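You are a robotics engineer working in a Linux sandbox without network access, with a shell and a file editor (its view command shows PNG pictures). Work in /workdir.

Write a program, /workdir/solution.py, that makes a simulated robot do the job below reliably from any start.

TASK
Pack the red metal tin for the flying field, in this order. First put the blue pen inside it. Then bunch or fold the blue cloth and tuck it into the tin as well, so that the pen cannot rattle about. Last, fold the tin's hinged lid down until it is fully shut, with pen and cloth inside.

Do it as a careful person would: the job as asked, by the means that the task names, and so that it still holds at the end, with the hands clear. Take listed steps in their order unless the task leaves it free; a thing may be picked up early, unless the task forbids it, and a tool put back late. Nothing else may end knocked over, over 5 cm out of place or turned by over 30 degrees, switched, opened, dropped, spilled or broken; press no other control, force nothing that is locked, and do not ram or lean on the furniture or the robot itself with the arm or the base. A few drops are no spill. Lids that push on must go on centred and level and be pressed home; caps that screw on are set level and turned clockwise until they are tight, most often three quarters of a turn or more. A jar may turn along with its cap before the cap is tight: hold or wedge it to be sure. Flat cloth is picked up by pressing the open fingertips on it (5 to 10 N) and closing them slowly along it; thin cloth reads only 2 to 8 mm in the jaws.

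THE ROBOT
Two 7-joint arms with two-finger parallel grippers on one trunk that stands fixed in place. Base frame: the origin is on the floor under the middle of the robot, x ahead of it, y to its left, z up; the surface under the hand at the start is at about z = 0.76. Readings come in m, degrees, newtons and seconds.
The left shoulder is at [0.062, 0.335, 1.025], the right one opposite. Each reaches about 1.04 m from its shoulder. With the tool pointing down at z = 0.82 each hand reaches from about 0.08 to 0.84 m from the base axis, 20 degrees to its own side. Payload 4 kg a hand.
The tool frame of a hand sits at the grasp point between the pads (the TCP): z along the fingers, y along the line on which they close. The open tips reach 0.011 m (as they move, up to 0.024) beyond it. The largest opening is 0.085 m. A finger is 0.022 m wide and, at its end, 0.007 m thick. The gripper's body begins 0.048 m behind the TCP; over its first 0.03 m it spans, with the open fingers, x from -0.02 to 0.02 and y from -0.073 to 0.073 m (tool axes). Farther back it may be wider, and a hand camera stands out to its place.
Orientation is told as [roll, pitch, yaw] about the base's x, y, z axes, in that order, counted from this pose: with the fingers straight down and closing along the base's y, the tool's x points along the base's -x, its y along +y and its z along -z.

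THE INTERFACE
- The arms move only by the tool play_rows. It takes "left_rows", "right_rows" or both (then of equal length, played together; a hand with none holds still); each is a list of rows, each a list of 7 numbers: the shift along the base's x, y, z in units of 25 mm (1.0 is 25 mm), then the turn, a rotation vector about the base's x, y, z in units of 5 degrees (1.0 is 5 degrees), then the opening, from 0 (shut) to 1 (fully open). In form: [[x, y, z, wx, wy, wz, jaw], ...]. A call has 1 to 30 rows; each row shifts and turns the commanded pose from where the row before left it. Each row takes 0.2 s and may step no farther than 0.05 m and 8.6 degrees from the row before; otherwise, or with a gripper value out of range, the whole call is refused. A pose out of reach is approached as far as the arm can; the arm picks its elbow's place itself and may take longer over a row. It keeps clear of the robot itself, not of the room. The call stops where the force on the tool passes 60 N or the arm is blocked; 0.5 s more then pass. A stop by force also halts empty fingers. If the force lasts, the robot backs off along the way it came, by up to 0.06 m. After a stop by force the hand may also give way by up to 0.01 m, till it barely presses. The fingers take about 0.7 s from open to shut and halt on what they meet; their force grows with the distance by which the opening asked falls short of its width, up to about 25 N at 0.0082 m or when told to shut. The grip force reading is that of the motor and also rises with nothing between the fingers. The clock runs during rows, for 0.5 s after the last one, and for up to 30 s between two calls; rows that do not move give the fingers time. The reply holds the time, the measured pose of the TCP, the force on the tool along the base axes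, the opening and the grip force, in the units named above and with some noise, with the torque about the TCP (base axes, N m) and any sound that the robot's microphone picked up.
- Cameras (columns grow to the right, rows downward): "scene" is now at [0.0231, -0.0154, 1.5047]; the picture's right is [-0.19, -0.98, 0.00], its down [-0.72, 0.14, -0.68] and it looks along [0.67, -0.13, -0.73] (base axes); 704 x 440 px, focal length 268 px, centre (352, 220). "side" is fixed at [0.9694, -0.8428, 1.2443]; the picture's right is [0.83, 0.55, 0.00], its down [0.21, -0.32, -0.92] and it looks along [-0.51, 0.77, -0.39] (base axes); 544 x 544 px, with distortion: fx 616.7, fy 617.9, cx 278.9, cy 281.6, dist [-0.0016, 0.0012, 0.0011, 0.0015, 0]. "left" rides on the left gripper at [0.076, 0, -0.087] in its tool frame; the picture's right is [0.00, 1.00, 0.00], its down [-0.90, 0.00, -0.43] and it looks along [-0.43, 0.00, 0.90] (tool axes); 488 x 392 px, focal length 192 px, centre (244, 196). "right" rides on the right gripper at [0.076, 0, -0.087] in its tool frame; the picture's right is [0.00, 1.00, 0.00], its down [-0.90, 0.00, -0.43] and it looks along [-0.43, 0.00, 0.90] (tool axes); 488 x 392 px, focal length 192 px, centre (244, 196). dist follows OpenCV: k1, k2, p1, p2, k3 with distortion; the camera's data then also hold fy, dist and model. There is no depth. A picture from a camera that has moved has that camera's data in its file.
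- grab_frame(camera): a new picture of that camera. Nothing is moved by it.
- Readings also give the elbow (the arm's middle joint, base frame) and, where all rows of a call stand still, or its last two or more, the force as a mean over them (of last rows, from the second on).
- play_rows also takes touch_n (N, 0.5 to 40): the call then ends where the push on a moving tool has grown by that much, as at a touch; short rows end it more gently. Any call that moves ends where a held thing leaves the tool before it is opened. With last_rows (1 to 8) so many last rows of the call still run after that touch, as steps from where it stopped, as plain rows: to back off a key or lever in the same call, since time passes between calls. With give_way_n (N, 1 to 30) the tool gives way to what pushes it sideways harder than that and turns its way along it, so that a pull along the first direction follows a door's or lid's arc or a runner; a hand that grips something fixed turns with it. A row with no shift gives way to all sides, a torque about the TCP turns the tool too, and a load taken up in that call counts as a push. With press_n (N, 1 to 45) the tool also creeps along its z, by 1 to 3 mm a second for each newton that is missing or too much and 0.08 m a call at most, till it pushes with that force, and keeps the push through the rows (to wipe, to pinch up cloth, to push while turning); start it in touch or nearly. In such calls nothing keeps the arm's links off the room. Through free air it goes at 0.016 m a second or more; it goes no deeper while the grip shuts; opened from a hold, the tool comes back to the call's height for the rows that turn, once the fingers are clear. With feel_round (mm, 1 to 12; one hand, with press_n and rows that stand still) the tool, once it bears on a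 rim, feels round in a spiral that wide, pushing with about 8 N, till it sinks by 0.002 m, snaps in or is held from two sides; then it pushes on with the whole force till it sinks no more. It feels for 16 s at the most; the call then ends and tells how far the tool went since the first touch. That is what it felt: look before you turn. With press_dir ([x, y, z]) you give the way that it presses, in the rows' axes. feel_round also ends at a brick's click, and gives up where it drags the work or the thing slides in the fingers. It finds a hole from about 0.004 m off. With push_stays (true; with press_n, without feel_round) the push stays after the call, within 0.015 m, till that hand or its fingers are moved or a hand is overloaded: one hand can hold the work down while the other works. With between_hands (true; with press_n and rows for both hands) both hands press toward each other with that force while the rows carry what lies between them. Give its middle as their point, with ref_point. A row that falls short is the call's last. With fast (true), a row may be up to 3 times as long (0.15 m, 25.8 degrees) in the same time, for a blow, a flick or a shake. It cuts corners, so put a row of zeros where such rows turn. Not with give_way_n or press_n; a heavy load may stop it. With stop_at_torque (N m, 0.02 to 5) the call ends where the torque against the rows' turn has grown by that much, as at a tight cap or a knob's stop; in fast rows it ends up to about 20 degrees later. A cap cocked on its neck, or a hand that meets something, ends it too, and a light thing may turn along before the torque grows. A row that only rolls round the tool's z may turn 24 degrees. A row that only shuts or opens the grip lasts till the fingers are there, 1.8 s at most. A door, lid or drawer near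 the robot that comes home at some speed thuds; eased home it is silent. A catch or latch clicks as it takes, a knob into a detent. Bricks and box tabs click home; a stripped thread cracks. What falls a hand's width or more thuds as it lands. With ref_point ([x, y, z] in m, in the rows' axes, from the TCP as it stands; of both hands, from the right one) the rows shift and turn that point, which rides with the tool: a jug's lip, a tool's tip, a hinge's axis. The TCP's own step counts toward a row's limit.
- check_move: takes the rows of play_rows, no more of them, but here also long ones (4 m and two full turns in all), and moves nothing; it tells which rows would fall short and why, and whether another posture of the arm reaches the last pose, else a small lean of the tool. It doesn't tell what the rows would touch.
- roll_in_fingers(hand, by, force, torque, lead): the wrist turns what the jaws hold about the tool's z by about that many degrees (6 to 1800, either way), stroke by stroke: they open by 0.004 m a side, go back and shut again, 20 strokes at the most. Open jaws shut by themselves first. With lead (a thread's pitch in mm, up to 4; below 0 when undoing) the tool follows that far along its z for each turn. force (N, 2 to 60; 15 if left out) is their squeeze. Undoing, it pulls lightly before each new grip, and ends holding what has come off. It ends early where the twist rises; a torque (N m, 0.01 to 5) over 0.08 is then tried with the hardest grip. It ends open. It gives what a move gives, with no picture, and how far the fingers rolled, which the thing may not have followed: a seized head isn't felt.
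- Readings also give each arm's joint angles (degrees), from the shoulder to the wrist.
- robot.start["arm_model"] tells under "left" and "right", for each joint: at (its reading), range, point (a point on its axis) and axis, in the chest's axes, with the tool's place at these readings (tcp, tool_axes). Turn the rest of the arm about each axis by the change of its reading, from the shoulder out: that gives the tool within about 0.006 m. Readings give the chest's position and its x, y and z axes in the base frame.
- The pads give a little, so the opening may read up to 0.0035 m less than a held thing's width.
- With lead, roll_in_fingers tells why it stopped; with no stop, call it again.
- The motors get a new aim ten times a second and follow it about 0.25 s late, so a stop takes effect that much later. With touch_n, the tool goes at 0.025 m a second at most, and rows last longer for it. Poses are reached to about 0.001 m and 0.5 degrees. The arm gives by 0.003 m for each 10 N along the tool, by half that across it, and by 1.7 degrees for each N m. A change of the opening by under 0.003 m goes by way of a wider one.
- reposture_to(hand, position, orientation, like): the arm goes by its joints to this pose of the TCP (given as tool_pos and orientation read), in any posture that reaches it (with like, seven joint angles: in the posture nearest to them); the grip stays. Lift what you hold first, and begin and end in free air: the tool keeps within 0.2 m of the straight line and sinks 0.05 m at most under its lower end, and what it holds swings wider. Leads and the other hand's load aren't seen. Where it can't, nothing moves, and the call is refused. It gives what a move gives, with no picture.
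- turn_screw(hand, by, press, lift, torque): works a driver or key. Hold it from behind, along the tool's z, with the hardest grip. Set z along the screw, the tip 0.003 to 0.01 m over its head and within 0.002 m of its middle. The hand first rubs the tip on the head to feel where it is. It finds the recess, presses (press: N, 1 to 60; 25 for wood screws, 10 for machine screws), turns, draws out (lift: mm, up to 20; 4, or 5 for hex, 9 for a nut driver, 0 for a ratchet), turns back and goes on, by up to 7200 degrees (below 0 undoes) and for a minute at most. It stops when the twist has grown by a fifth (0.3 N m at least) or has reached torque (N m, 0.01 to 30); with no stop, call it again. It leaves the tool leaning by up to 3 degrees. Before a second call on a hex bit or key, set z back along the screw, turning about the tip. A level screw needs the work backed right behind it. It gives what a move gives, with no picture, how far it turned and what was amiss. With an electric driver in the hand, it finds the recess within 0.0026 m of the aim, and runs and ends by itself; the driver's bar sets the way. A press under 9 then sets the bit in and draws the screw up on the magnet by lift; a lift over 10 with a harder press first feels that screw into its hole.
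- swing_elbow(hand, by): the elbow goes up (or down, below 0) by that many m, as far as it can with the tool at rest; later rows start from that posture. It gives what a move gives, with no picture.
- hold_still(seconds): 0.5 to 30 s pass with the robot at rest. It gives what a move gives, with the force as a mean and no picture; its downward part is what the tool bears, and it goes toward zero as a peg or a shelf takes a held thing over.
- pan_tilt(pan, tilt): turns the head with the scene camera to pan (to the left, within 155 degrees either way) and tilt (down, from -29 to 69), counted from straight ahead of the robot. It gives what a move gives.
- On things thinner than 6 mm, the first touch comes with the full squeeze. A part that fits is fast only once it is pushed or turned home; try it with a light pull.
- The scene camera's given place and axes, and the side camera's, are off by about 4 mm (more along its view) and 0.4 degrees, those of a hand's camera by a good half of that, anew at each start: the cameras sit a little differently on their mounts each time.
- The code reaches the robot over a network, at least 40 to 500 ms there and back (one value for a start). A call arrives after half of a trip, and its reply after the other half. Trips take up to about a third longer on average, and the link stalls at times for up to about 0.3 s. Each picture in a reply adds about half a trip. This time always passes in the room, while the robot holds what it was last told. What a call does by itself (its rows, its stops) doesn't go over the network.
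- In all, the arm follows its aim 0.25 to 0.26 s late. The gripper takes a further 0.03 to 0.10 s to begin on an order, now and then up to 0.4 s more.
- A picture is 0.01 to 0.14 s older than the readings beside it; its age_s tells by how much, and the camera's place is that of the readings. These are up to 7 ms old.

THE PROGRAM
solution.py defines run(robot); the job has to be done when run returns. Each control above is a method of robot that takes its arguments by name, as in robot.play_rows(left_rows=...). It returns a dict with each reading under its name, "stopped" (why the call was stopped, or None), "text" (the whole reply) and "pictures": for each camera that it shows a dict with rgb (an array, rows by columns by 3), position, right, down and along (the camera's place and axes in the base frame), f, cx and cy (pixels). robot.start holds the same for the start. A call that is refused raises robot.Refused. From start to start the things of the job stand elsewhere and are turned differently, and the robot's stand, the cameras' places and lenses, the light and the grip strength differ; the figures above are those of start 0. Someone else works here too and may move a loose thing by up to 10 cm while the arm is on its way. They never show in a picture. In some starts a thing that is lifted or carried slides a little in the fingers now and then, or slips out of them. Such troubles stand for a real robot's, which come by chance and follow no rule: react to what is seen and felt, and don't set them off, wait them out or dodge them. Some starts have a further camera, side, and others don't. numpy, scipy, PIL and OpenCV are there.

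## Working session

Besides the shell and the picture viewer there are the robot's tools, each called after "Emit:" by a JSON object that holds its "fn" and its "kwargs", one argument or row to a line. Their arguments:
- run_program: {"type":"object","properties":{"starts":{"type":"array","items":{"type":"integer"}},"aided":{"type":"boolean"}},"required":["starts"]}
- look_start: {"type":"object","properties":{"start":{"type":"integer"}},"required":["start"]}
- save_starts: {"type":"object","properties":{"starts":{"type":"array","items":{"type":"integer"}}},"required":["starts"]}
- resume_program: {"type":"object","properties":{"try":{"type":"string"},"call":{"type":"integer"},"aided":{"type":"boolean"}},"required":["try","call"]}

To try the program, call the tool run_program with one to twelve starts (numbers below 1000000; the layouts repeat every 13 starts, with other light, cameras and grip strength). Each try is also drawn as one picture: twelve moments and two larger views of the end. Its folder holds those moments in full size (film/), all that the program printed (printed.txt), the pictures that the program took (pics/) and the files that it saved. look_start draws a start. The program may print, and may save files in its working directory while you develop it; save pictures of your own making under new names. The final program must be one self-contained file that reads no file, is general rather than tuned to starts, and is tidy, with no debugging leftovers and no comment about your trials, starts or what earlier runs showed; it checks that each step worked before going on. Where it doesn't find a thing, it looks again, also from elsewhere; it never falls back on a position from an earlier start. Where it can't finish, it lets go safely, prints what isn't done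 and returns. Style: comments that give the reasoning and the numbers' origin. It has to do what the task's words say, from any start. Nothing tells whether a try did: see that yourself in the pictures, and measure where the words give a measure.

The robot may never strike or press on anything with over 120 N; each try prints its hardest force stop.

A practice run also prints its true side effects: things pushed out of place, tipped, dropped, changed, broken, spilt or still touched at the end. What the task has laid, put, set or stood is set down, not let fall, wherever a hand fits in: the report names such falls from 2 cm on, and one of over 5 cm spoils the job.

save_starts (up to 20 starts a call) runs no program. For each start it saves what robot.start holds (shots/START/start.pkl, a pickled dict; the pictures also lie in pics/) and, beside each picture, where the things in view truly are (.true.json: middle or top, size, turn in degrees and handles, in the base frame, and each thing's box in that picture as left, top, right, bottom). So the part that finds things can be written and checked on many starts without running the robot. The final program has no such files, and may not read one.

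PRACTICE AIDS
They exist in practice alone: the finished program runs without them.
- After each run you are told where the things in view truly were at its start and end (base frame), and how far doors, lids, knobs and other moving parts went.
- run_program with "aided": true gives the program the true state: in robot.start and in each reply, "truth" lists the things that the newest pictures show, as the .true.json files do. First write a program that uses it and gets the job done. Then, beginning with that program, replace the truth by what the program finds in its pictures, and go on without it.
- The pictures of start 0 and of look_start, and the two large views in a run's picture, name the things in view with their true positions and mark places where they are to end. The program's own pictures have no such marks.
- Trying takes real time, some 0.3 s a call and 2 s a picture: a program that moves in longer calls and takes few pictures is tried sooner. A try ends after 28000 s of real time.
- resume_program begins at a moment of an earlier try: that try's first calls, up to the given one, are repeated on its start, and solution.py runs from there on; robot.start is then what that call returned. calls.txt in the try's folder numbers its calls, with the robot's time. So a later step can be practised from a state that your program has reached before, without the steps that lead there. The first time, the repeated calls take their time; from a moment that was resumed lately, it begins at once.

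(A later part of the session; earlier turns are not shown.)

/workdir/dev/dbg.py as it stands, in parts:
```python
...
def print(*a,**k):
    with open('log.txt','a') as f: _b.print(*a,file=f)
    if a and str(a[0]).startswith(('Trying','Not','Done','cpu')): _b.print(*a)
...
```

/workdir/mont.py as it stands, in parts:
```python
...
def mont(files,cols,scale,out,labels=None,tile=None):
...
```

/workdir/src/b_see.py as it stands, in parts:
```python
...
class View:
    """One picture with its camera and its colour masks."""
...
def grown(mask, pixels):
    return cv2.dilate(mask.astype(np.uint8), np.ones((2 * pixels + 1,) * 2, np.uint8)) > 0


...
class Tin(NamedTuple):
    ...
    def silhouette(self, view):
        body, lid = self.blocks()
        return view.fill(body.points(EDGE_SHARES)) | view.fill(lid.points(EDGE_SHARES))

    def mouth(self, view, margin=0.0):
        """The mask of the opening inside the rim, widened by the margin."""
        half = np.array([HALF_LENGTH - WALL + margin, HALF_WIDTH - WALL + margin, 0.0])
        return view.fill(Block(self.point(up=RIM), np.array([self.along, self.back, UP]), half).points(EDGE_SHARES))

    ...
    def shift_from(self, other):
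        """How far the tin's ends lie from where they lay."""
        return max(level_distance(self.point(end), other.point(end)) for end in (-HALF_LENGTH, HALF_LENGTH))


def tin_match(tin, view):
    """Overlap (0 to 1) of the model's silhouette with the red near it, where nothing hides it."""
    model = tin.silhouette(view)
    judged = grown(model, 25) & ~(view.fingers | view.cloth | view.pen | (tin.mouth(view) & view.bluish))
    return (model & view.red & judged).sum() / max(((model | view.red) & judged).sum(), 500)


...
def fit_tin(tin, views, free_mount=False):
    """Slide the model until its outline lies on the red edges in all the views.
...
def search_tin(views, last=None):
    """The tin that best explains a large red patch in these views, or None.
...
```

```bash
cd /workdir && cat src/d_job.py
```

```text
# ---------------------------------------------------------------- the job

ATTEMPTS = 8
GOOD_MATCH = 0.75                 # a true fit of the tin overlaps its red by 0.83 to 0.98

# The shut gripper is 0.07 wide just above its pads and 0.13 at its knuckles, wider than
# the tin's mouth (0.087) and in the way of the lid. Fitting its outline into the tin's
# gives the deepest pose: leaning 12 degrees to the front, with the TCP 0.010 behind the
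# middle and 0.041 above the bench, which leaves the tips 0.014 above the tin's floor.
TIN_LEAN, DEEP_BACK, DEEP_UP = 12.0, 0.010, 0.041
RELEASE_GAP = 0.018               # frees the pen or the cloth, and still fits through the mouth
PEN_GAP = 0.026                   # 0.008 to spare on each side of the pen, and slim among clutter
PINCH_GAP = 0.05                  # both tips land on an end wall (0.092), or on the tin's floor

# The lid is led by its tab, which lies loosely between the pads: the back pad tips it over,
# and the front pad then bears it, so that one has little play. The fingers reach TAB_INSET
# past the tab's end (it stands out 0.018). To get under the tab of the level lid they lean
# LID_LEAN to the front; at more than LID_SLANT to the lid the tab would slide off the pad.
TAB_INSET, TAB_THICKNESS, FRONT_PLAY, BACK_PLAY = 0.015, 0.004, 0.002, 0.012
LID_LEAN, LID_SLANT = 35.0, 70.0

# Places to look from, as (x, y, height above the bench, lean toward the shoulder, camera's
# side counted from straight ahead). The first two cover the near and the far half of the
# bench; the others see it from elsewhere.
LOOKOUTS = ((0.38, -0.20, 0.36, 0, 0), (0.58, -0.28, 0.30, 15, 0), (0.40, 0.05, 0.33, 0, 0),
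            (0.38, -0.50, 0.33, 0, 0), (0.56, -0.50, 0.30, 15, 0), (0.52, -0.05, 0.30, 20, 20),
            (0.48, -0.35, 0.36, 0, 90), (0.48, -0.10, 0.36, 0, -60))

# Stands for a close look at the pen, as (farther out, to the left, lean). From the first two,
# standing back and leaning, the camera sees to the far side of the bench.
PEN_STANDS = ((-0.08, 0.05, 15), (-0.08, -0.05, 15), (0.0, 0.06, 0), (0.0, -0.06, 0), (0.06, 0.0, 0))


class Packer:
    """What is known of the bench, and the steps of the job."""

    def __init__(self, robot):
        self.robot = robot
        self.arm, self.other_arm = Arm(robot, "right"), Arm(robot, "left")
        self.mount = None             # the right camera's error on its mount, once it is measured
        self.tin = None               # the tin as last measured
        self.pen = None               # the pen as last measured
        self.pen_near = None          # where to look first for the pen, and for the cloth
        self.cloth_near = None
        self.other_blue = []          # light-blue things that are not the cloth
        self.pen_in_hand = None       # the pen in the tool's axes, once it has been gripped
        self.cloth_taken = False
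        self.taken_at = None          # the pose in which the last thing was picked up
        self.lid_blocked = False      # the lid came down but did not shut cleanly
        self.fold_margin = -0.006     # cloth seen this far inside the rim from both sides is under 0.01 below it

    def persist(self, step, goal):
        """Repeat a step until it reports that its goal is reached."""
        for attempt in range(ATTEMPTS):
            try:
                if step(attempt):
                    return
            except Setback as setback:
                print(f"Trying again: {setback}.")
        raise Unfinished(f"{ATTEMPTS} attempts did not get {goal}")

    # ------------------------------------------------------------ looking

    def look(self):
        return View(self.robot.grab_frame(camera="right")["pictures"]["right"], self.arm.gap, self.mount)

    def look_from_head(self):
        return View(self.robot.grab_frame(camera="scene")["pictures"]["scene"])

    def look_down(self, place, camera_heading, height=TABLE + 0.29, lean=0.0):
        """A picture from over the place; leaning the wrist away from the camera makes it look farther ahead."""
        side = direction(camera_heading)
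        axes = leaning(fingers_down(camera_heading), -side, lean)
        # The fingers leave the picture free from 20 degrees ahead of their line to 25 behind it.
        eye = np.r_[place[:2], height + CAMERA_UP] + 0.03 * side
        self.arm.travel(Pose(eye - axes @ [CAMERA_OUT, 0, -CAMERA_UP], axes))
        return self.look()

    def look_around(self):
        """Pictures from one lookout after another."""
        for x, y, height, lean, side in LOOKOUTS:
            axes = leaning(fingers_down(side), -direction(side), lean)
            self.arm.travel(Pose(np.array([x, y, TABLE + height]), axes))
            yield self.look()

    def prepare(self):
        """Put the left arm aside, take a first look from the head, and measure the tin."""
        self.other_arm.unfold((0.33, 0.60, TABLE + 0.40))
        self.arm.unfold((0.42, -0.42, TABLE + 0.40))
        self.robot.pan_tilt(pan=-10, tilt=55)
        head = self.look_from_head()
        blue = find_cloths(head)
        if blue and blue[0].area > 0.012:   # flat it covers 0.026 m^2, no other blue thing over 0.007
            self.cloth_near = blue.pop(0).middle
        self.other_blue = [patch.middle for patch in blue]
        self.pen_near = next((pen.barrel for pen in find_pens(head)), None)
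        self.tin = search_tin([head])
        self.find_tin()

    def find_tin(self):
        """Measure the tin from two opposite sides; the camera's own error cancels between them.

        That error is solved for the first time, while nothing covers the tin's outline.
        """
        lookouts, rough = self.look_around(), self.tin
        while True:
            if rough is not None:
                middle = rough.point()
                sides = (90, -90) if self.arm.twist(self.arm.pose) > 0 else (-90, 90)
                views = [self.look_down(middle, self.arm.outward(middle) + side) for side in sides]
                tin = search_tin(views, self.tin)
                if tin is not None and level_distance(tin.point(), middle) < 0.12:
                    tin, mount = fit_tin(tin, views, free_mount=True) if self.mount is None else (tin, self.mount)
                    if min(tin_match(tin, view) for view in views) > GOOD_MATCH:
                        self.tin, self.mount = tin, mount
                        return
            view = next(lookouts, None)
            if view is None:
                raise Unfinished("the tin was not found")
            rough = search_tin([view, self.look_from_head()], self.tin)

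    def refit_tin(self, *views):
        """The tin as new pictures show it, or None if they do not show it near where it was."""
        tin = fit_tin(self.tin, views)[0]
        stayed = min(tin_match(tin, view) for view in views) > GOOD_MATCH and tin.shift_from(self.tin) < 0.012
        return tin if stayed else None

    def watch_tin(self, take_views):
        """Views of the tin; if it has been moved, it is found again and they are taken anew."""
        for _ in range(ATTEMPTS):
            views = take_views()
            tin = self.refit_tin(*views)
            if tin is not None:
                self.tin = tin
                return views
            self.find_tin()
        raise Setback("the tin keeps moving")

    def hover_over_tin(self, deep_pose):
        """Stand above deep_pose(), just clear of the lid, and give the view from there."""
        def take_view():
            self.arm.travel(deep_pose().drawn_back(0.19))
            return [self.look()]
        return self.watch_tin(take_view)[0]

    def look_from_corners(self):
        """Two slanting views from opposite corners of the tin; between them they show its rim from all sides."""
        def take_views():
            side = self.arm.outer_side(self.tin.point(), self.tin.back)
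            # Standing 0.05 aside at 0.25 above the rim, the camera is leant 11 degrees to face the tin.
            return [self.look_down(self.tin.point(0.12 * sign) + (0.05 * sign - 0.03) * side, heading(side),
                                   CLEAR_HEIGHT + 0.015, lean=-11 * sign) for sign in (-1, 1)]
        return self.watch_tin(take_views)

    # ------------------------------------------------------------ poses

    def grip_pose(self, point, line, gap, most_roll=0):
        """The most upright pose with the fingertips at the point and the jaws closing across the line.

        It is in reach and clear of the tin, or None. Leaning along the line keeps both
        tips level, so that is preferred; it stops at 20 degrees on the camera's side,
        where the camera is still 0.07 above the tips.
        """
        outer = self.arm.outer_side(point, line)
        options = itertools.product((1, -1), range(-40, 21, 4), range(-most_roll, most_roll + 1, 4))
        for flip, pitch, roll in sorted(options, key=lambda o: 10 * (o[0] < 0) + abs(o[1]) + 3 * abs(o[2])):
            side = flip * outer
            axes = leaning(leaning(fingers_down(heading(side)), side, pitch), np.cross(UP, side), roll)
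            pose = Pose(point, axes).drawn_back(tip_reach(gap))
            if self.arm.reaches(pose) and not self.tin.obstructs(pose, gap):
                return pose
        return None

    def first_grip(self, points, lines, gap, most_roll=0):
        """The grip for the first of the points, and then of the lines, that the hand fits to."""
        for point, line in itertools.product(points, lines):
            pose = self.grip_pose(point, line, gap, most_roll)
            if pose is not None:
                return pose
        raise NoRoom("the hand does not fit in there")

    def deep_pose(self, along=0.0, pitch=0.0):
        """The deepest pose in the tin; along and pitch count toward the camera's side."""
        side = self.arm.outer_side(self.tin.point(), self.tin.along)
        place = self.tin.point(0, DEEP_BACK, DEEP_UP) + along * side
        # For a tin at the edge of reach, the wrist leans in along the tin's length as well.
        for less in (0, 10, 20, 30):
            axes = leaning(leaning(fingers_down(heading(side)), side, pitch - less), -self.tin.back, TIN_LEAN)
            if self.arm.reaches(Pose(place, axes)):
                return Pose(place, axes)
        raise Unfinished("the tin is out of reach")

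    def set_into_tin(self, deep_pose, force):
        """From the hover, go down into the tin, with a last look from just above its rim, and let go there."""
        # What hangs from the hand would catch in the hinge's gap, so it passes the rim more to the front.
        entry = deep_pose().shifted(-0.008 * self.tin.back)
        self.arm.travel(entry.drawn_back(0.11))
        if self.refit_tin(self.look()) is None:
            raise Setback("the tin is no longer under the hand")
        if not self.arm.holds():
            raise Setback("the hand is empty")
        self.arm.feel(entry.drawn_back(0.03), force, speed=0.025)
        if self.arm.feel(deep_pose(), force) > 0.015:
            raise Setback("the hand met something on its way into the tin")
        self.arm.set_opening(RELEASE_GAP)
        self.arm.hang = 0.0

    # ------------------------------------------------------------ the pen

    def sight_pen(self, place):
        """Pairs of a view and the pen in it, the best first, from stands about the place.

        The tin may hide the pen from one side, so the camera moves on until it has seen all of the barrel twice.
        """
        outward, sightings = self.arm.outward(place), []
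        for ahead, aside, lean in PEN_STANDS:
            view = self.look_down(place + ahead * direction(outward) + aside * direction(outward + 90),
                                  outward, CLEAR_HEIGHT + 0.02, lean)
            pen = next((pen for pen in find_pens(view) if pen.likeness > 0.3), None)
            if pen is not None:
                sightings.append((view, pen))
                place = pen.barrel
            if sum(seen.whole for _, seen in sightings) == 2:
                break
        return sorted(sightings, key=lambda pair: (pair[1].whole, pair[1].likeness), reverse=True)

    def find_pen(self):
        """Measure the pen's place and height; gives the view that shows it best."""
        def candidates():
            if self.pen_near is not None:
                yield self.pen_near
            for view in self.look_around():
                yield from (pen.barrel for pen in find_pens(view)[:2])

        sightings = next(filter(None, map(self.sight_pen, candidates())), None)
        if sightings is None:
            raise Unfinished("the pen was not found")
        best_view, self.pen = sightings[0]
        rays = [(view.eye, pen.barrel) for view, pen in sightings if pen.whole]
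        # Two rays give the height to about 0.004; only a clear rise counts as lying on something.
        if len(rays) == 2 and TABLE + 0.013 < (z := meeting_point(*rays)[2]) < TABLE + 0.1:
            self.pen = next(iter(find_pens(best_view, z)), self.pen)
        self.pen_near = self.pen.barrel
        return best_view

    def pen_grip(self, slide):
        """The pose that has the barrel between the fingertips, this far from its middle."""
        under = self.pen.barrel + slide * self.pen.tipward - PEN_RADIUS * UP
        return self.first_grip([under], [self.pen.tipward], PEN_GAP, most_roll=8)

    def way_out_for_pen(self):
        """For a pen too near the tin for the jaws: where to press on it, and the shortest slide that frees it.

        It is slid along its length, since sideways it would roll from under the fingers.
        """
        pen = self.pen
        aside = np.cross(UP, pen.tipward)
        aside *= math.copysign(1, aside @ (pen.barrel - self.tin.point()))
        # The fingertips are 0.022 wide, so they still bear on the pen from 0.007 beside it.
        points = [pen.barrel + PEN_RADIUS * UP + along * pen.tipward + by * aside
                  for along in (0, 0.04, -0.03) for by in (0.003, 0.007)]
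        presses = list(filter(None, (self.grip_pose(point, aside, 0.0) for point in points)))
        for distance, sign, press in itertools.product(np.arange(0.04, 0.23, 0.02), (1, -1), presses):
            slide = sign * distance * pen.tipward
            # The fingertips creep along the barrel, so the pen is counted on for only 0.7 of the way.
            if ((pen.middle + slide)[0] > BENCH_EDGE + 0.04
                    and self.grip_pose(pen.barrel + 0.7 * slide - PEN_RADIUS * UP, pen.tipward, PEN_GAP)
                    and not any(self.tin.obstructs(press.shifted(by), 0.0) for by in np.linspace(0, slide, 8))):
                return press, slide
        raise Setback("the pen cannot be reached where it lies")

    def draw_pen_out(self):
        """Press lightly on the pen with the shut fingers, and slide it to where it can be gripped."""
        press, slide = self.way_out_for_pen()
        self.arm.travel(press.drawn_back(0.02), 0.0)
        self.arm.feel(press.drawn_back(-0.006), force=2)
< truncated lines 277-293 >
...m.pose.shifted(0.0015 * UP))
        self.arm.set_opening(0.0)
        if not 0.005 < self.arm.gap < 0.014:   # the barrel reads 0.010
            self.arm.set_opening(PEN_GAP)
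            raise Setback("the fingers missed the pen")
        self.taken_at = place, axes = self.arm.pose
        self.pen_in_hand = self.pen._replace(barrel=(self.pen.barrel - place) @ axes, tipward=self.pen.tipward @ axes)
        self.arm.hang = 0.02
        self.arm.move(self.arm.pose.drawn_back(0.03), speed=0.05)

    def see_held_pen(self, view):
        """Note how far the pen has slid in the fingers, from the barrel's end on the camera's side."""
        held, (place, axes) = self.pen_in_hand, self.arm.measured
        outward = held.tipward * math.copysign(1, held.tipward[0])
        steps = np.arange(0.0, PEN_BARREL, 0.001)
        line = place + (held.barrel + steps[:, None] * outward) @ axes.T
        blue = view.sample(grown(view.pen, 3), view.project(line)) > 0.5
        if blue.any():
            slid = steps[blue].max() - 0.002 - PEN_BARREL / 2   # growing the mask adds 0.002
            self.pen_in_hand = held._replace(barrel=held.barrel + slid * outward)

    def lower_pen(self):
        """Lay the pen along the middle of the tin's floor."""
        def deep_pose():
            # Tip down by 8 degrees, so that the pen's long end is at the floor when it is let go.
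            held = self.pen_in_hand
            droop = math.degrees(math.asin(held.tipward[2]))
            return self.deep_pose(-held.middle[0], np.clip(math.copysign(1, held.tipward[0]) * (8 - droop), -20, 20))

        self.see_held_pen(self.hover_over_tin(deep_pose))
        self.set_into_tin(deep_pose, force=2.5)

    def pen_shows_in_tin(self, view):
        """Whether the barrel is seen lying on the tin's floor, where it has room for 35 degrees of turn."""
        for pen in find_pens(view, TABLE + WALL + PEN_RADIUS):
            along, back, _ = np.abs(self.tin.local(pen.barrel))
            if along < HALF_LENGTH - 0.035 and back < HALF_WIDTH and abs(pen.tipward @ self.tin.along) > 0.75:
                return True
        return False

    def put_pen(self, attempt):
        """One round: unless the pen is seen in the tin, take it from where it is and lay it in."""
        if not self.arm.holds():
            if self.pen_in_hand is not None:
                self.pen_near, self.pen_in_hand = self.arm.pose.place, None   # it left the hand about here
                if self.pen_shows_in_tin(self.hover_over_tin(self.deep_pose)):
                    return True
            if self.pen_shows_in_tin(self.find_pen()):
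                return True
            try:   # after two misses, something may be in the fingertips' way, so the grip is moved along
                self.pick_pen(slide=(0.0, 0.0, 0.02, -0.015)[attempt % 4])
            except NoRoom:
                self.draw_pen_out()
                return False
        self.lower_pen()
        return False

    # ------------------------------------------------------------ the cloth

    def cloth_in(self, view):
        return next((patch for patch in find_cloths(view)
                     if all(level_distance(patch.middle, other) > 0.06 for other in self.other_blue)), None)

    def find_cloth(self):
        """The cloth as seen from straight above."""
        def candidates():
            if self.cloth_near is not None:
                yield self.cloth_near
            yield from (cloth.middle for cloth in map(self.cloth_in, self.look_around()) if cloth is not None)

        for place in candidates():
            for _ in range(3):   # a patch at the picture's edge is followed until all of it shows
                cloth = self.cloth_in(self.look_down(place, self.arm.outward(place)))
                if cloth is None:
                    break
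                if cloth.whole or level_distance(cloth.middle, place) < 0.02:
                    self.cloth_near = cloth.middle
                    return cloth
                place = cloth.middle
        raise Unfinished("the cloth was not found")

    def gather_cloth(self, grip, gap):
        """Press the open fingertips on the cloth with 7 N, shut them along it, and lift it a little."""
        self.arm.travel(grip.drawn_back(0.02), gap)
        self.arm.feel(grip.drawn_back(-0.012), force=4)
        self.arm.gather(force=7)
        self.taken_at, self.cloth_taken = self.arm.pose, True
        self.arm.hang = 0.09          # 0.06 if held by its middle, more if not
        self.arm.move(self.arm.pose.drawn_back(0.05), speed=0.05)
        if not self.arm.holds():
            raise Setback("the fingers missed the cloth")

    def pick_cloth(self):
        """Gather the cloth on the bench: at its middle and across its length, which bunches it into a roll."""
        def grip_on(cloth):
            away = direction(heading(cloth.middle - self.tin.point()))
            return self.first_grip([cloth.middle + by * away for by in (0, 0.015, 0.03, 0.045)],
                                   [turn(by * UP) @ cloth.lengthwise for by in (0, 20, -20, 45, -45, 90)], FULL_GAP)

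        cloth = self.find_cloth()
        self.arm.travel(grip_on(cloth).drawn_back(0.12), FULL_GAP)
        seen = self.cloth_in(self.look())
        if seen is None or level_distance(seen.middle, cloth.middle) > 0.04:
            raise Setback("the cloth is no longer where it was")
        self.gather_cloth(grip_on(seen if seen.whole else cloth), FULL_GAP)

    def pick_cloth_from_rim(self, spot):
        """Gather the cloth along the rim, the one firm thing under a part that hangs out."""
        if abs(spot.inward @ self.tin.along) > 0.5:
            # On an end wall the hand has to keep toward the front, away from the lid.
            places = [(math.copysign(HALF_LENGTH, spot.along), np.clip(spot.back, -0.015, most))
                      for most in (0.015, 0, -0.015)]
        else:
            places = [(np.clip(spot.along, -0.065, 0.065), -HALF_WIDTH)]
        points = [self.tin.point(*place, RIM + 0.005) for place in places]
        self.gather_cloth(self.first_grip(points, [spot.inward], PINCH_GAP), PINCH_GAP)

    def pick_cloth_from_lid(self, along):
        """Gather the cloth along the lid's upper edge; pressed in line with its lid, the tin does not tip."""
        tin = self.tin
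        # Between the tab and the lid's end there is room for the open jaws 0.06 from the middle.
        tips = tin.on_lid(tin.lid, LID_SPAN[1] + 0.005) + math.copysign(0.06, along) * tin.along
        axes = leaning(fingers_down(heading(self.arm.outer_side(tips, tin.back))), tin.back, tin.lid - 90)
        self.gather_cloth(Pose(tips, axes).drawn_back(tip_reach(PINCH_GAP)), PINCH_GAP)

    def floor_grip(self, along, back, gap):
        """A pose with the fingertips on the tin's floor, as near to the place as the hand fits.

        Only with its jaws closing about along the tin's length does it get down to the floor.
        """
        points = [self.tin.point(np.clip(along, 2 * inset - HALF_LENGTH, HALF_LENGTH - 2 * inset),
                                 np.clip(back, inset - HALF_WIDTH, HALF_WIDTH - inset), WALL)
                  for inset in np.arange(0.016, HALF_WIDTH, 0.004)]
        lines = [turn(by * UP) @ self.tin.back for by in (0, 10, -10, 20, -20)]
        return self.first_grip(points, lines, gap, most_roll=0 if gap else 16)

    def pick_cloth_from_tin(self, view):
        """Gather the cloth on the tin's floor; closing along the tin's length, the jaws cannot take the pen."""
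        pixels = np.argwhere(self.tin.mouth(view) & view.bluish & ~view.pen)[:, ::-1]
        along, back, _ = self.tin.local(view.at_height(pixels.mean(0), TABLE + 0.02))
        self.gather_cloth(self.floor_grip(along, back, PINCH_GAP), PINCH_GAP)

    def tuck_cloth(self, spot):
        """Bring down a fold that stands up a wall: press on the cloth at its foot and draw it 0.04 inward."""
        start = self.floor_grip(spot.along, spot.back, 0.0)
        tips = start.drawn_back(-TIP_SHUT).place
        end = self.floor_grip(*self.tin.local(tips + 0.04 * spot.inward)[:2], 0.0)
        self.arm.travel(start.drawn_back(0.11), 0.0)
        if self.refit_tin(self.look()) is None:
            raise Setback("the tin is no longer under the hand")
        self.arm.feel(start.drawn_back(0.025), force=4, speed=0.025)
        if self.arm.feel(start.drawn_back(-0.004), force=4) > 0.03:   # the pen with folds over it is 0.02 high
            raise Setback("the hand met something on its way into the tin")
        self.arm.wipe(end.shifted((self.arm.pose.place[2] - start.place[2]) * UP), force=4)

    def put_cloth(self, attempt):
        """One round: unless the cloth is seen packed over the pen, tuck it down, or take it up and push it in."""
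        if not self.cloth_taken:
            self.pick_cloth()
        elif not self.arm.holds():
            self.cloth_near, self.arm.hang = self.arm.pose.place, 0.0   # it left the hand about here
            views = self.look_from_corners()
            # In the later rounds, only what would stop the lid is put right.
            early = attempt < ATTEMPTS / 2
            standing = cloth_on_rim(self.tin, views, self.fold_margin if early else -WALL / 2)
            hanging = cloth_on_rim(self.tin, views, margin=0.003)
            on_lid = cloth_on_lid(self.tin, views)
            if on_lid is not None:
                self.pick_cloth_from_lid(on_lid)
            elif cloth_share(self.tin, views) < 0.1:
                self.pick_cloth()
            elif hanging and hanging.back < HALF_WIDTH:   # at the back, the lid keeps the hand off the rim
                self.pick_cloth_from_rim(hanging)
            elif hanging or standing:
                self.tuck_cloth(hanging or standing)
                return False
            elif early and all(map(self.pen_shows_in_tin, views)):
                self.pick_cloth_from_tin(views[0])
            else:
                return True
        self.hover_over_tin(self.deep_pose)
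        self.set_into_tin(self.deep_pose, force=4)
        return False

    # ------------------------------------------------------------ the lid

    def straddle(self, angle, spare=0.0):
        """The pose and opening that have the tab between the pads with the lid at this angle, or None.

        The fingers lean to the front more and more as the lid comes down, as far as the
        reach allows. The spare opening goes to the front pad.
        """
        tin = self.tin
        side = self.arm.outer_side(tin.point(), tin.along)
        for lean in LID_LEAN * (1 - angle / 90) + np.array(sorted(range(-45, 46), key=abs)):
            slant = math.radians(90 - lean - angle)
            if abs(slant) > math.radians(LID_SLANT):
                continue
            # The pads' places across the jaws, counted from the end of the tab's underside.
            aslant = TAB_INSET * math.tan(slant)
            front = min(aslant, 0) - FRONT_PLAY - spare
            back = max(aslant, 0) + TAB_THICKNESS / math.cos(slant) + BACK_PLAY
            gap = 0.004 * math.ceil((back - front) / 0.004)   # on changes under 0.003 the fingers would jerk
            axes = leaning(fingers_down(heading(side)), -tin.back, lean)
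            tips = tin.on_lid(angle, TAB_END) + TAB_INSET * axes[:, 2] + (front + gap / 2) * tin.spoke(180 - lean)
            pose = Pose(tips, axes).drawn_back(tip_reach(gap))
            if self.arm.reaches(pose):
                return pose, gap
        return None

    def swing_lid(self, goal):
        """Lead the lid by its tab to this angle; the last degrees go slowly, to ease it home."""
        arm = self.arm
        angles = np.linspace(self.tin.lid, goal, 35)
        steps = [self.straddle(angles[0], spare=0.01), *map(self.straddle, angles)]
        steps = list(itertools.takewhile(bool, steps))   # out of reach of the rest, the lid sinks by itself
        if len(steps) < len(angles) / 2:
            raise Unfinished("the lid is out of reach")
        poses, gaps = zip(*steps)
        arm.travel(poses[0].drawn_back(0.07), gaps[0])
        if self.refit_tin(self.look()) is None:
            raise Setback("the tin is no longer under the hand")
        if arm.feel(poses[0], force=2.5, speed=0.025) > 0.005:
            raise Setback("a fingertip met the lid")
        arm.move(*poses[1:-3], speed=0.04, openings=gaps[1:-3])
        arm.move(*poses[-3:], speed=0.004, openings=gaps[-3:])
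        arm.set_opening(min(gaps[-1] + 0.02, FULL_GAP))
        arm.move(arm.nearest_reachable(arm.pose.drawn_back(0.06)), speed=0.06, exact=False)
        self.tin = self.tin._replace(lid=goal)

    def press_lid(self):
        """Press the lid home near its free edge, with 4 N."""
        press = self.first_grip([self.tin.point(0, -0.02, RIM + LID_SHEET + 0.005)], [self.tin.along], 0.0)
        self.arm.travel(press.drawn_back(0.025), 0.0)
        self.arm.feel(press.drawn_back(-0.01), force=4)

    def shut_lid(self, attempt):
        """One round: lead the lid down and press it; it is shut if it lies level and no cloth sticks out."""
        if self.lid_blocked:
            self.swing_lid(LID_OPEN)
            self.lid_blocked = False
            self.fold_margin -= 0.003
            self.persist(self.put_cloth, "the cloth out from under the lid")
        elif attempt:
            self.find_tin()
        if self.tin.lid > 20:
            self.swing_lid(0.0)
        self.press_lid()
        views = self.look_from_corners()
        if abs(self.tin.lid) < 3 and not cloth_sticks_out(self.tin, views):   # from above, the fit is good to 2 degrees
            return True
        self.lid_blocked = self.tin.lid <= 20
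        return False

    # ------------------------------------------------------------ the end

    def clear_hands(self):
        """Set down what is still held where it was taken, and leave the hand open above the bench."""
        if self.arm.holds() and self.taken_at is not None:
            self.arm.travel(self.taken_at.drawn_back(0.06))
            self.arm.feel(self.taken_at, force=3)
            self.arm.set_opening(PEN_GAP)
        self.arm.withdraw()
        self.arm.move(self.arm.raised(self.arm.pose, TABLE + 0.35), openings=[PEN_GAP])


def run(robot):
    packer = Packer(robot)
    to_do = [(packer.put_pen, "the pen into the tin"), (packer.put_cloth, "the cloth into the tin"),
             (packer.shut_lid, "the lid shut")]
    try:
        packer.prepare()
        while to_do:
            packer.persist(*to_do[0])
            to_do.pop(0)
        print("Done: the pen and the cloth are in the tin, and its lid is shut.")
    except (Unfinished, Setback, robot.Refused) as trouble:
        print(f"Not done: getting {', '.join(goal for _, goal in to_do)} ({trouble}).")
    try:
        packer.clear_hands()
    except (Setback, robot.Refused) as trouble:
        print(f"The hand could not be drawn clear ({trouble}).")
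```

```bash
cd /workdir && cat src/c_arm.py; cat mont.py; cat dev/fin.py; cat dev/shutchk.py
```

```text
# ---------------------------------------------------------------- moving an arm

ROW_TIME, ROW_SHIFT, ROW_TURN, MOST_ROWS = 0.2, 0.025, 5.0, 30   # units and limit of play_rows
LEVEL_AXES = np.diag([-1.0, 1.0, -1.0])   # the tool's axes at orientation [0, 0, 0]
GIVE = 0.0003                     # how far the arm yields along the tool for each newton
CLEAR_HEIGHT = TABLE + 0.225      # the open lid stands 0.18 high, and the fingertips need 0.024 more


class Arm:
    """One arm. It keeps the commanded pose, since rows count from that and not from the reading."""

    def __init__(self, robot, side):
        self.robot, self.side = robot, side
        self.readings = robot.start
        self.pose = self.measured
        self.opening = min(self.gap, FULL_GAP)
        self.hang = 0.0               # how far the load may hang under the fingertips
        model = robot.start["arm_model"][side]
        shoulder, elbow, wrist = (np.array(model["point"][joint]) for joint in (1, 3, 5))
        self.shoulder = shoulder + robot.start["chest position"]
        self.upper_arm = np.linalg.norm(elbow - shoulder)
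        self.forearm = np.linalg.norm(wrist - elbow)
        self.hand = np.linalg.norm(model["tcp"] - wrist)

    @property
    def measured(self):
        axes = Rotation.from_euler("xyz", self.readings[self.side + "_orientation"], degrees=True).as_matrix()
        return Pose(np.array(self.readings[self.side + "_tool_pos"]), axes @ LEVEL_AXES)

    @property
    def gap(self):
        return self.readings[self.side + "_finger_gap"]

    def holds(self):
        """Whether the shut fingers have something in them; empty they read 0.0001, with the cloth 0.002 or more."""
        return self.opening == 0 and self.gap > 0.0008

    def outward(self, place):
        """The heading from the shoulder to a place."""
        return heading(place - self.shoulder)

    def twist(self, pose):
        """Roughly the last joint's angle at this pose: it is 0 with the camera outward, and ends at 175."""
        return wrap(heading(pose.axes[:, 0]) - self.outward(pose.place))

    def outer_side(self, place, line):
        """Of the two directions along a line, the one for the camera that twists the wrist less."""
        return line if line @ (place - self.shoulder) > 0 else -line

    def wrist(self, pose):
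        """From the shoulder to the wrist."""
        return pose.drawn_back(self.hand).place - self.shoulder

    def reaches(self, pose):
        """Whether the pose keeps the joints off their ends: elbow 2 and 145, wrist's bend 117, its twist 175."""
        wrist = self.wrist(pose)
        span = np.linalg.norm(wrist)
        elbow = 180 - corner_angle(self.upper_arm, self.forearm, span)
        # The wrist bends least with the elbow swung into the plane of the shoulder and the hand.
        slant = math.degrees(math.acos(np.clip(wrist @ pose.axes[:, 2] / span, -1, 1)))
        bend = slant - corner_angle(self.forearm, span, self.upper_arm)
        return 25 < elbow < 140 and bend < 109 and abs(self.twist(pose)) < 165

    def nearest_reachable(self, pose):
        """The pose itself, or one drawn in toward the shoulder at the same height until it is in reach."""
        inward = -direction(heading(self.wrist(pose)))
        tries = (pose.shifted(inward * by) for by in np.arange(0, 0.4, 0.005))
        return next((near for near in tries if self.reaches(near)), pose)

    def unfold(self, place):
        """Go to the place with the elbow up and the camera outward, where the wrist turns freely both ways."""
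        outward = self.outward(place)
        pose = Pose(np.array(place), fingers_down(outward))
        angles = Rotation.from_matrix(pose.axes @ LEVEL_AXES).as_euler("xyz", degrees=True)
        swivel = outward if self.side == "right" else -outward   # the arms' first joints count opposite ways
        try:
            self.readings = self.robot.reposture_to(hand=self.side, position=pose.place.tolist(),
                                                    orientation=angles.tolist(), like=[swivel, 15, 0, 85, 0, 80, 0])
            self.pose = pose
        except self.robot.Refused:    # then it goes there in the posture that it has
            self.move(Pose(pose.place, self.pose.axes), exact=False)

    def _play(self, rows, **options):
        """Play the rows; gives why they were stopped, or None."""
        for first in range(0, len(rows), MOST_ROWS):
            part = rows[first:first + MOST_ROWS]
            self.readings = self.robot.play_rows(**{self.side + "_rows": part}, **options)
            if self.readings["stopped"]:
                self.pose = self.measured
                return self.readings["stopped"]
            for row in part:
                self.pose = Pose(self.pose.place + np.array(row[:3]) * ROW_SHIFT,
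                                 turn(np.array(row[3:6]) * ROW_TURN) @ self.pose.axes)
        return None

    def _rows(self, poses, openings, speed):
        """Rows through the poses at this speed, turning 7 degrees a row at most (8.6 are allowed)."""
        rows, last = [], self.pose
        for pose, opening in zip(poses, openings):
            shift = pose.place - last.place
            rotation = Rotation.from_matrix(pose.axes @ last.axes.T).as_rotvec(degrees=True)
            count = math.ceil(max(np.linalg.norm(shift) / (speed * ROW_TIME), np.linalg.norm(rotation) / 7, 0.1))
            step = np.r_[shift / ROW_SHIFT, rotation / ROW_TURN] / count
            rows += [step.tolist() + [float(opening / FULL_GAP)]] * count
            last = pose
        return rows

    def move(self, *poses, speed=0.17, openings=None, exact=True):
        """Move through the poses and come to rest, so that a picture may be taken at once."""
        openings = [self.opening] * len(poses) if openings is None else list(openings)
        self.opening = openings[-1]
        stopped = self._play(self._rows(poses + poses[-1:], openings + openings[-1:], speed))
        if stopped:
            raise Setback(stopped)
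        # Poses are reached to 0.001 and 0.5 degrees; after a larger miss, rows count from where the hand is.
        miss = max(np.linalg.norm(self.measured.place - self.pose.place) / 0.001,
                   angle_between(self.measured.axes, self.pose.axes) / 0.5)
        if miss > 3:
            self.pose = self.measured
        if miss > 8 and exact:
            raise Setback("the hand fell short of its goal")

    def feel(self, pose, force, speed=0.015):
        """Move slowly toward the pose until the hand meets this force; gives how far short it ended."""
        stopped = self._play(self._rows([pose], [self.opening], speed), touch_n=force)
        if stopped and "as much as was asked" not in stopped:
            raise Setback(stopped)
        return float(np.linalg.norm(pose.place - self.pose.place))

    def set_opening(self, opening):
        self.opening = opening
        self._play(self._rows([self.pose] * 2, [opening] * 2, speed=1))

    def gather(self, force):
        """Shut the fingers at 0.025 m a second while pressing their tips on what lies under them."""
        closing = np.arange(self.opening, 0, -0.025 * ROW_TIME).tolist()
        openings = [self.opening] * 2 + closing + [0.0] * 3
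        self.opening = 0.0
        self._play(self._rows([self.pose] * len(openings), openings, speed=1), press_n=force)
        self.pose = self.measured.drawn_back(-force * GIVE)

    def wipe(self, pose, force):
        """Slide the fingertips slowly to the pose, pressing them on what lies under them."""
        self._play(self._rows([pose], [self.opening], speed=0.02), press_n=force)
        self.pose = self.measured.drawn_back(-force * GIVE)

    def raised(self, pose, height):
        """The pose lifted to at least this height, with the fingers straight down."""
        place = np.r_[pose.place[:2], max(pose.place[2], height)]
        return self.nearest_reachable(Pose(place, fingers_down(heading(pose.axes[:, 0]))))

    def withdraw(self):
        """Draw back slowly along the fingers, the way the hand came, until it is well above the tin's rim."""
        lift = (TABLE + 0.17 - self.pose.place[2]) / -self.pose.axes[2, 2]
        if lift > 0.01:
            self.move(self.nearest_reachable(self.pose.drawn_back(lift)), speed=0.08, exact=False)

    def travel(self, goal, opening=None):
        """Go as near to the goal as the reach allows: straight if it lies in line with the fingers, else over the top.

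        Large turns go by way of the camera pointing outward, since the last joint cannot go all round.
        """
        goal = self.nearest_reachable(goal)
        opening = self.opening if opening is None else opening
        off_line = np.linalg.norm(np.cross(goal.place - self.pose.place, self.pose.axes[:, 2]))
        if off_line < 0.025 and angle_between(goal.axes, self.pose.axes) < 20:
            self.move(goal, speed=0.09, openings=[opening])
            return
        self.withdraw()
        start, end = (self.raised(pose, CLEAR_HEIGHT + self.hang) for pose in (self.pose, goal))
        poses = [start, end, goal]
        if abs(self.twist(end) - self.twist(start)) > 90:
            middle = (start.place + end.place) / 2
            axes = fingers_down(self.outward(middle) + (self.twist(start) + self.twist(end)) / 2)
            poses.insert(1, self.nearest_reachable(Pose(middle, axes)))
        self.move(*poses, openings=[self.opening] * (len(poses) - 1) + [opening])


import sys,cv2,numpy as np,os
def mont(files,cols,scale,out,labels=None,tile=None):
    ims=[cv2.imread(f) if isinstance(f,str) else f for f in files]
    if scale>10:
        ims=[cv2.resize(i,None,fx=min(scale/i.shape[1],scale*0.81/i.shape[0]),fy=min(scale/i.shape[1],scale*0.81/i.shape[0]),interpolation=cv2.INTER_AREA) for i in ims]
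    else: ims=[cv2.resize(i,None,fx=scale,fy=scale,interpolation=cv2.INTER_AREA if scale<1 else cv2.INTER_CUBIC) for i in ims]
    h=max(i.shape[0] for i in ims);w=max(i.shape[1] for i in ims)
    rows=(len(ims)+cols-1)//cols
    M=np.zeros((rows*h,cols*w,3),np.uint8)
    for k,i in enumerate(ims):
        i=i.copy()
        lab=labels[k] if labels else (files[k].replace('runs/','').replace('pics/','').replace('start','s')[-26:-4] if isinstance(files[k],str) else str(k))
        cv2.putText(i,lab,(3,13),0,0.42,(0,0,0),3);cv2.putText(i,lab,(3,13),0,0.42,(0,255,255),1)
        M[k//cols*h:k//cols*h+i.shape[0],k%cols*w:k%cols*w+i.shape[1]]=i
    cv2.imwrite(out,M)
if __name__=='__main__':
    mont(sys.argv[4:],int(sys.argv[2]),float(sys.argv[3]),sys.argv[1])
import sys,glob,os,json
sys.path.insert(0,'/workdir')
import numpy as np
from PIL import Image,ImageDraw
from solution import View
runs=sorted(glob.glob(f'/workdir/runs/{sys.argv[1]}_start*'),key=lambda d:int(d.split('start')[-1]))
W=180
out=Image.new('RGB',(W*len(runs),W*4))
for i,d in enumerate(runs):
    fs=[f for f in sorted(glob.glob(d+'/pics/*_right.png')) if not os.path.basename(f).startswith('000_')]
    for r,f in enumerate((fs[-5],fs[-4],fs[-2],fs[-1])):
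        j=json.load(open(f[:-4]+'.json')); im=Image.open(f).convert('RGB'); j['rgb']=np.array(im)
        v=View(j,0.0); import cv2
        n,l,st,c=cv2.connectedComponentsWithStats(cv2.dilate((v.red&~v.fingers).astype(np.uint8),np.ones((7,7),np.uint8))); k=1+np.argmax(st[1:,4])
        x,y=st[k,0]+st[k,2]/2,st[k,1]+st[k,3]/2
        out.paste(im.crop((int(x-125),int(y-125),int(x+125),int(y+125))).resize((W,W),Image.LANCZOS),(i*W,r*W))
    ImageDraw.Draw(out).text((i*W+3,2),d.split('start')[-1],fill=(255,255,0))
out.save('/workdir/v/m1.png')
import sys,re,glob,json,os
sys.path.insert(0,'/workdir')
exec(''.join(open(f'/workdir/src/{n}.py').read() for n in('a_head','b_see')))
from pics import picmap
from PIL import Image
for d in sorted(glob.glob('/workdir/runs/0*_start*')):
    if not os.path.exists(d+'/log.txt'): continue
    r=os.path.basename(d); gap=0.0
    try: m=picmap(r)
    except Exception as e: continue
    row=[]
    for l in open(d+'/log.txt'):
        g=re.search(r' g ([0-9.]+) ',l)
        if g: gap=float(g.group(1))
        k=re.match(r'#(\d+) pic right .*y tin:\[([^]]*)\] yaw=([-0-9.]+).* now=([-0-9.]+)',l)
        if k and int(k.group(1)) in m and float(k.group(4))<6:
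            f=m[int(k.group(1))]; j=json.load(open(f[:-4]+'.json')); j['rgb']=np.array(Image.open(f).convert('RGB'))
            v=View(j,gap); c=[float(x) for x in k.group(2).split(',')]
            tin=fit_tin(Tin(c[0],c[1],float(k.group(3)),float(k.group(4))),[v])[0]
            s=tin.silhouette(v)
            row.append('lid%s:'%k.group(4)+''.join('X' if cloth_on_rim(tin,[v],mg) else '.' for mg in(0.004,0.006,0.008,0.012))+' n=%d'%(v.cloth&grown(s,6)).sum())
    if row: print(r,*row[:8])
```

View /workdir/runs/038_start65009/film.png

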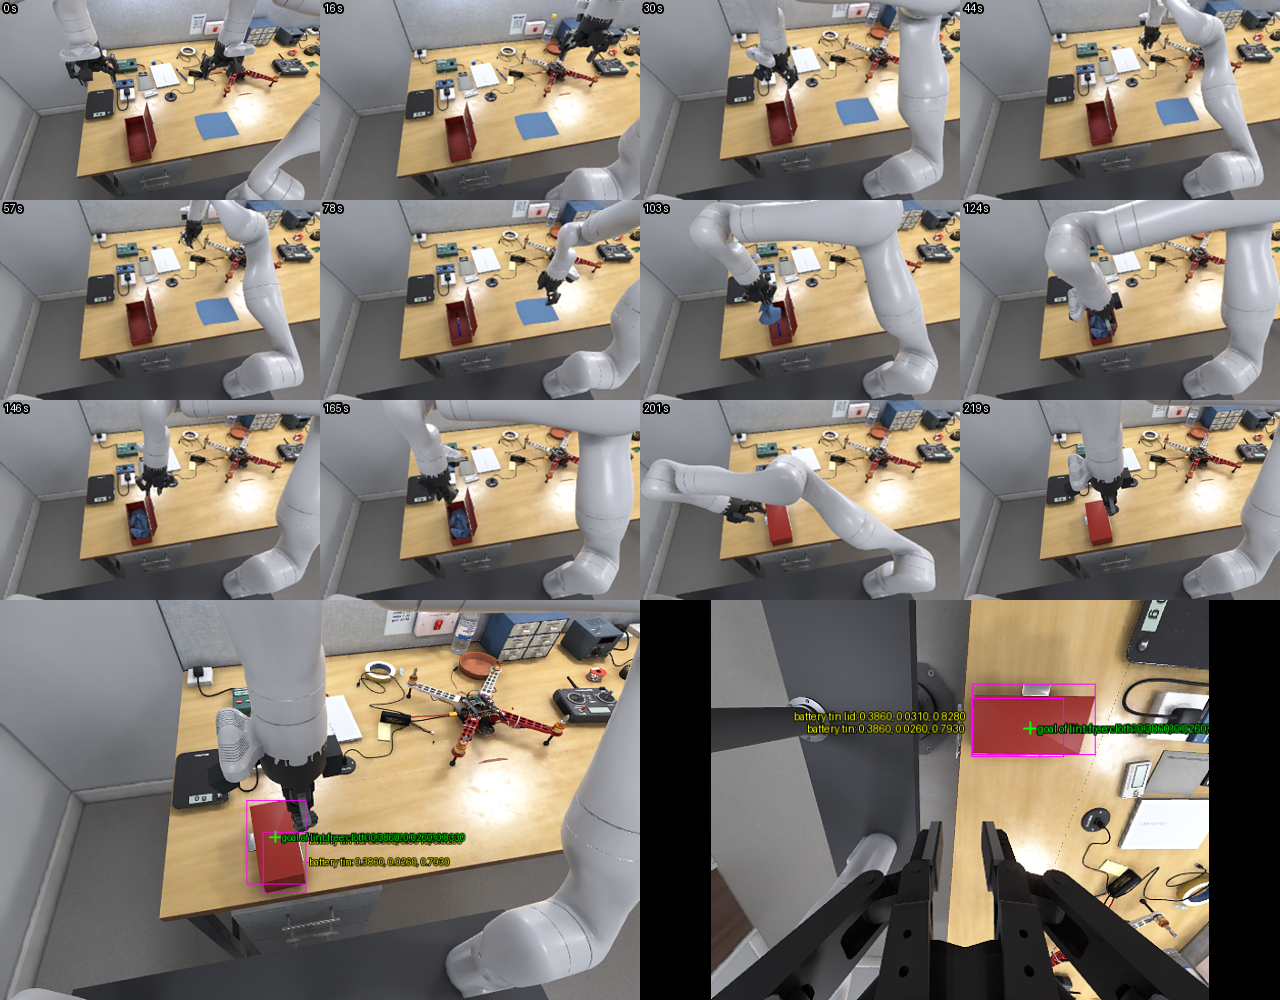

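```bash
cd /workdir && python3 - <<'E'
from mont import mont
import glob
fs=sorted(glob.glob('runs/038_start65009/pics/*_right.png'))
print(len(fs))
mont(fs[5:],6,300,'v/m1.png')
E
cat > dev/refitchk.py <<'E'
import sys,glob,json,os
sys.path.insert(0,'/workdir')
exec(''.join(open(f'/workdir/src/{n}.py').read() for n in('a_head','b_see')))
from PIL import Image
d=sys.argv[1]
fs=[f for f in sorted(glob.glob(d+'/pics/*_right.png')) if not os.path.basename(f).startswith('000')]
def load(f,gap,mount=None):
    j=json.load(open(f[:-4]+'.json')); j['rgb']=np.array(Image.open(f).convert('RGB')); return View(j,gap,mount)
vs=[load(f,0.085) for f in fs[:2]]
tin=search_tin(vs); tin,mount=fit_tin(tin,vs,free_mount=True)
print(tin,mount)
for f in fs[2:]:
    v=load(f,0.018,mount)
    t=fit_tin(tin,[v])[0]
    print(os.path.basename(f), 'z %.3f'%v.eye[2],'match0 %.2f match %.2f shift %.4f lid %.1f'%(tin_match(tin,v),tin_match(t,v),t.shift_from(tin),t.lid))
E
python3 dev/refitchk.py runs/038_start65009
```

```text
28
Tin(x=0.38519374402370005, y=0.02538699484132032, yaw=183.77466561582887, lid=100.57236999365145) [-0.00227868 -0.00212175  0.00267778 -0.2615774   0.12940138  0.05885668]
015_right.png z 1.088 match0 0.00 match 0.00 shift 0.0000 lid 100.6
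017_right.png z 1.088 match0 0.00 match 0.00 shift 0.0000 lid 100.6
020_right.png z 0.982 match0 0.00 match 0.00 shift 0.0000 lid 100.6
022_right.png z 0.916 match0 0.00 match 0.00 shift 0.0000 lid 100.6
032_right.png z 1.063 match0 0.93 match 0.92 shift 0.0016 lid 100.5
035_right.png z 0.983 match0 0.95 match 0.96 shift 0.0025 lid 101.1
039_right.png z 1.069 match0 0.94 match 0.94 shift 0.0029 lid 99.9
041_right.png z 1.136 match0 0.95 match 0.97 shift 0.0023 lid 103.0
044_right.png z 0.976 match0 0.00 match 0.00 shift 0.0000 lid 100.6
053_right.png z 1.068 match0 0.93 match 0.92 shift 0.0018 lid 100.6
055_right.png z 0.988 match0 0.95 match 0.96 shift 0.0024 lid 101.3
063_right.png z 1.081 match0 0.85 match 0.85 shift 0.0012 lid 101.3
066_right.png z 1.080 match0 0.88 match 0.88 shift 0.0017 lid 101.3
068_right.png z 1.099 match0 0.73 match 0.74 shift 0.0007 lid 100.7
071_right.png z 1.133 match0 0.85 match 0.85 shift 0.0005 lid 100.7
073_right.png z 1.135 match0 0.86 match 0.86 shift 0.0007 lid 100.4
076_right.png z 1.098 match0 0.74 match 0.74 shift 0.0007 lid 100.8
078_right.png z 1.133 match0 0.85 match 0.85 shift 0.0001 lid 100.6
081_right.png z 1.133 match0 0.86 match 0.86 shift 0.0005 lid 100.4
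083_right.png z 1.097 match0 0.73 match 0.73 shift 0.0010 lid 100.7
086_right.png z 1.131 match0 0.84 match 0.84 shift 0.0002 lid 100.6
088_right.png z 1.131 match0 0.86 match 0.86 shift 0.0006 lid 100.4
091_right.png z 1.097 match0 0.76 match 0.75 shift 0.0008 lid 100.8
106_right.png z 1.083 match0 0.68 match 0.85 shift 0.0045 lid 70.1
108_right.png z 1.083 match0 0.59 match 0.60 shift 0.0052 lid 100.6
```

View /workdir/v/m1.png

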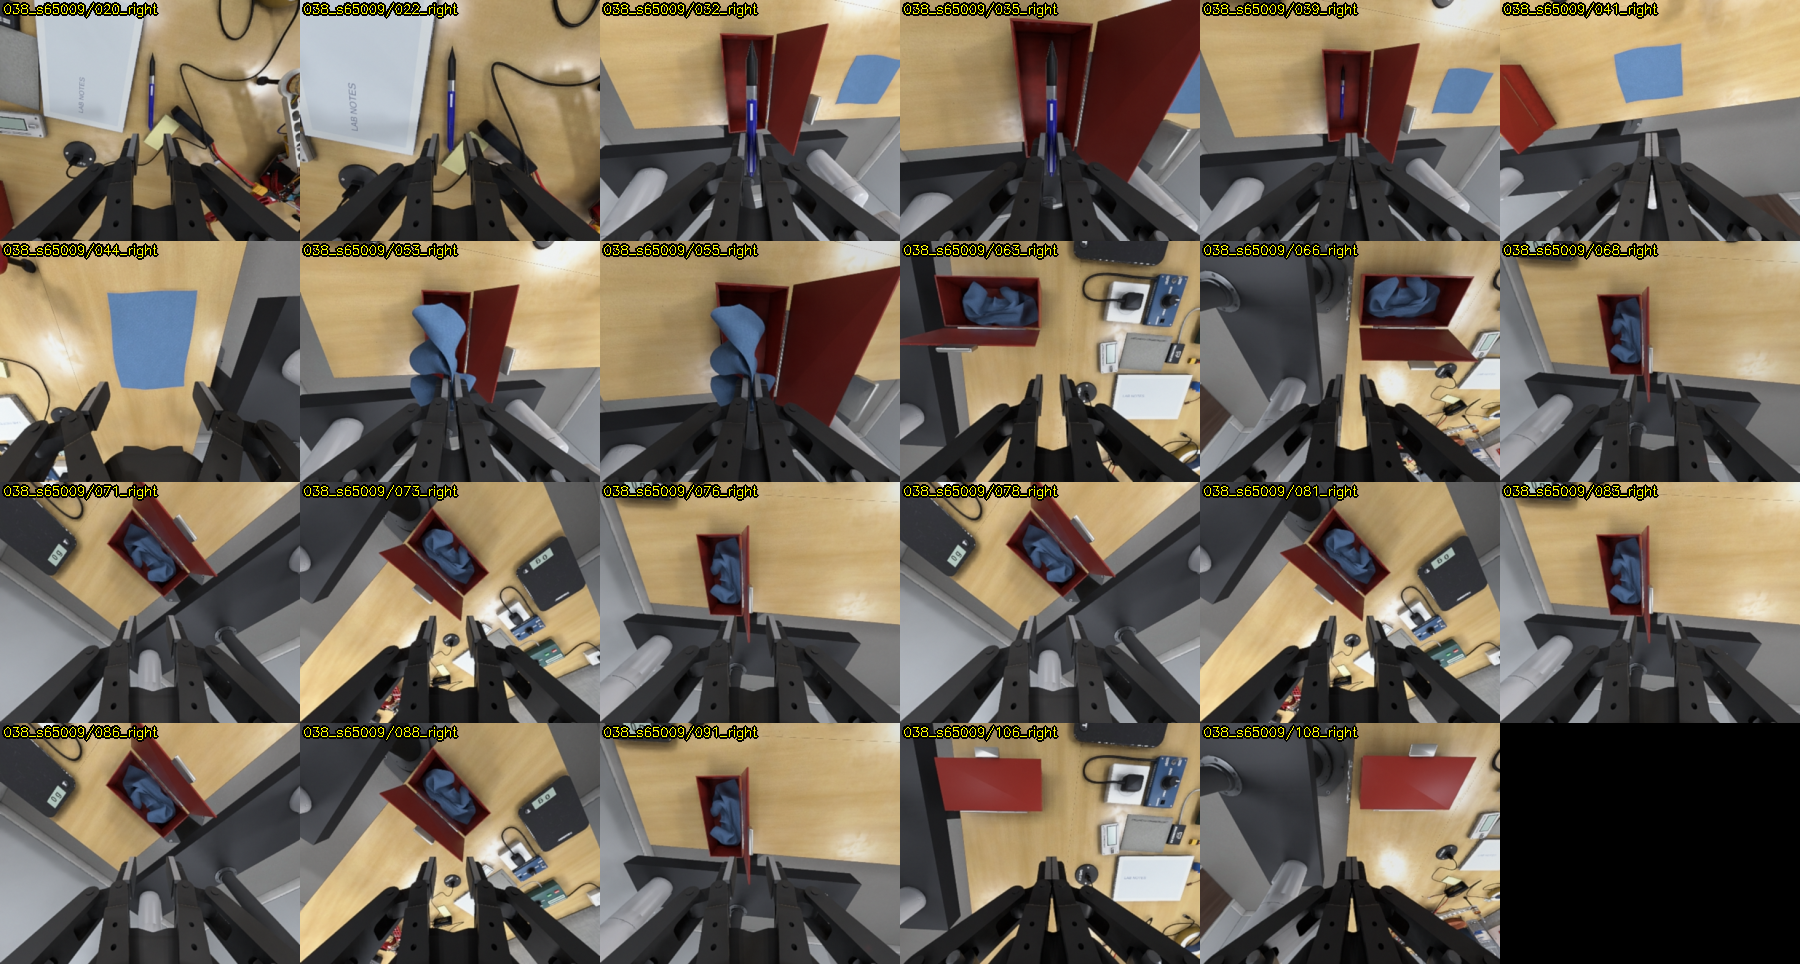

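```bash
cd /workdir && cat >> dev/refitchk.py <<'E'
if len(sys.argv)>2:
    from mont import mont
    ims=[]
    for n in sys.argv[2:]:
        v=load(f'{d}/pics/{n}_right.png',0.03,mount); t=fit_tin(tin,[v])[0]
        model=t.silhouette(v)
        judged = grown(model, 25) & ~(v.fingers | v.cloth | v.pen | (t.mouth(v) & v.bluish))
        im=v.rgb.astype(np.uint8)[...,::-1].copy(); im0=im.copy()
        im[model&~v.red&judged]=(0,255,0); im[~model&v.red&judged]=(255,0,255)
        ys,xs=np.nonzero(model); sl=np.s_[max(ys.min()-10,0):ys.max()+10,max(xs.min()-30,0):xs.max()+30]
        ims+= [im0[sl],im[sl]]
    mont(ims,4,3.0,'v/m1.png')
E
python3 dev/refitchk.py runs/038_start65009 068 063 >/dev/null
```

```text
(no output)
```

View /workdir/v/m1.png

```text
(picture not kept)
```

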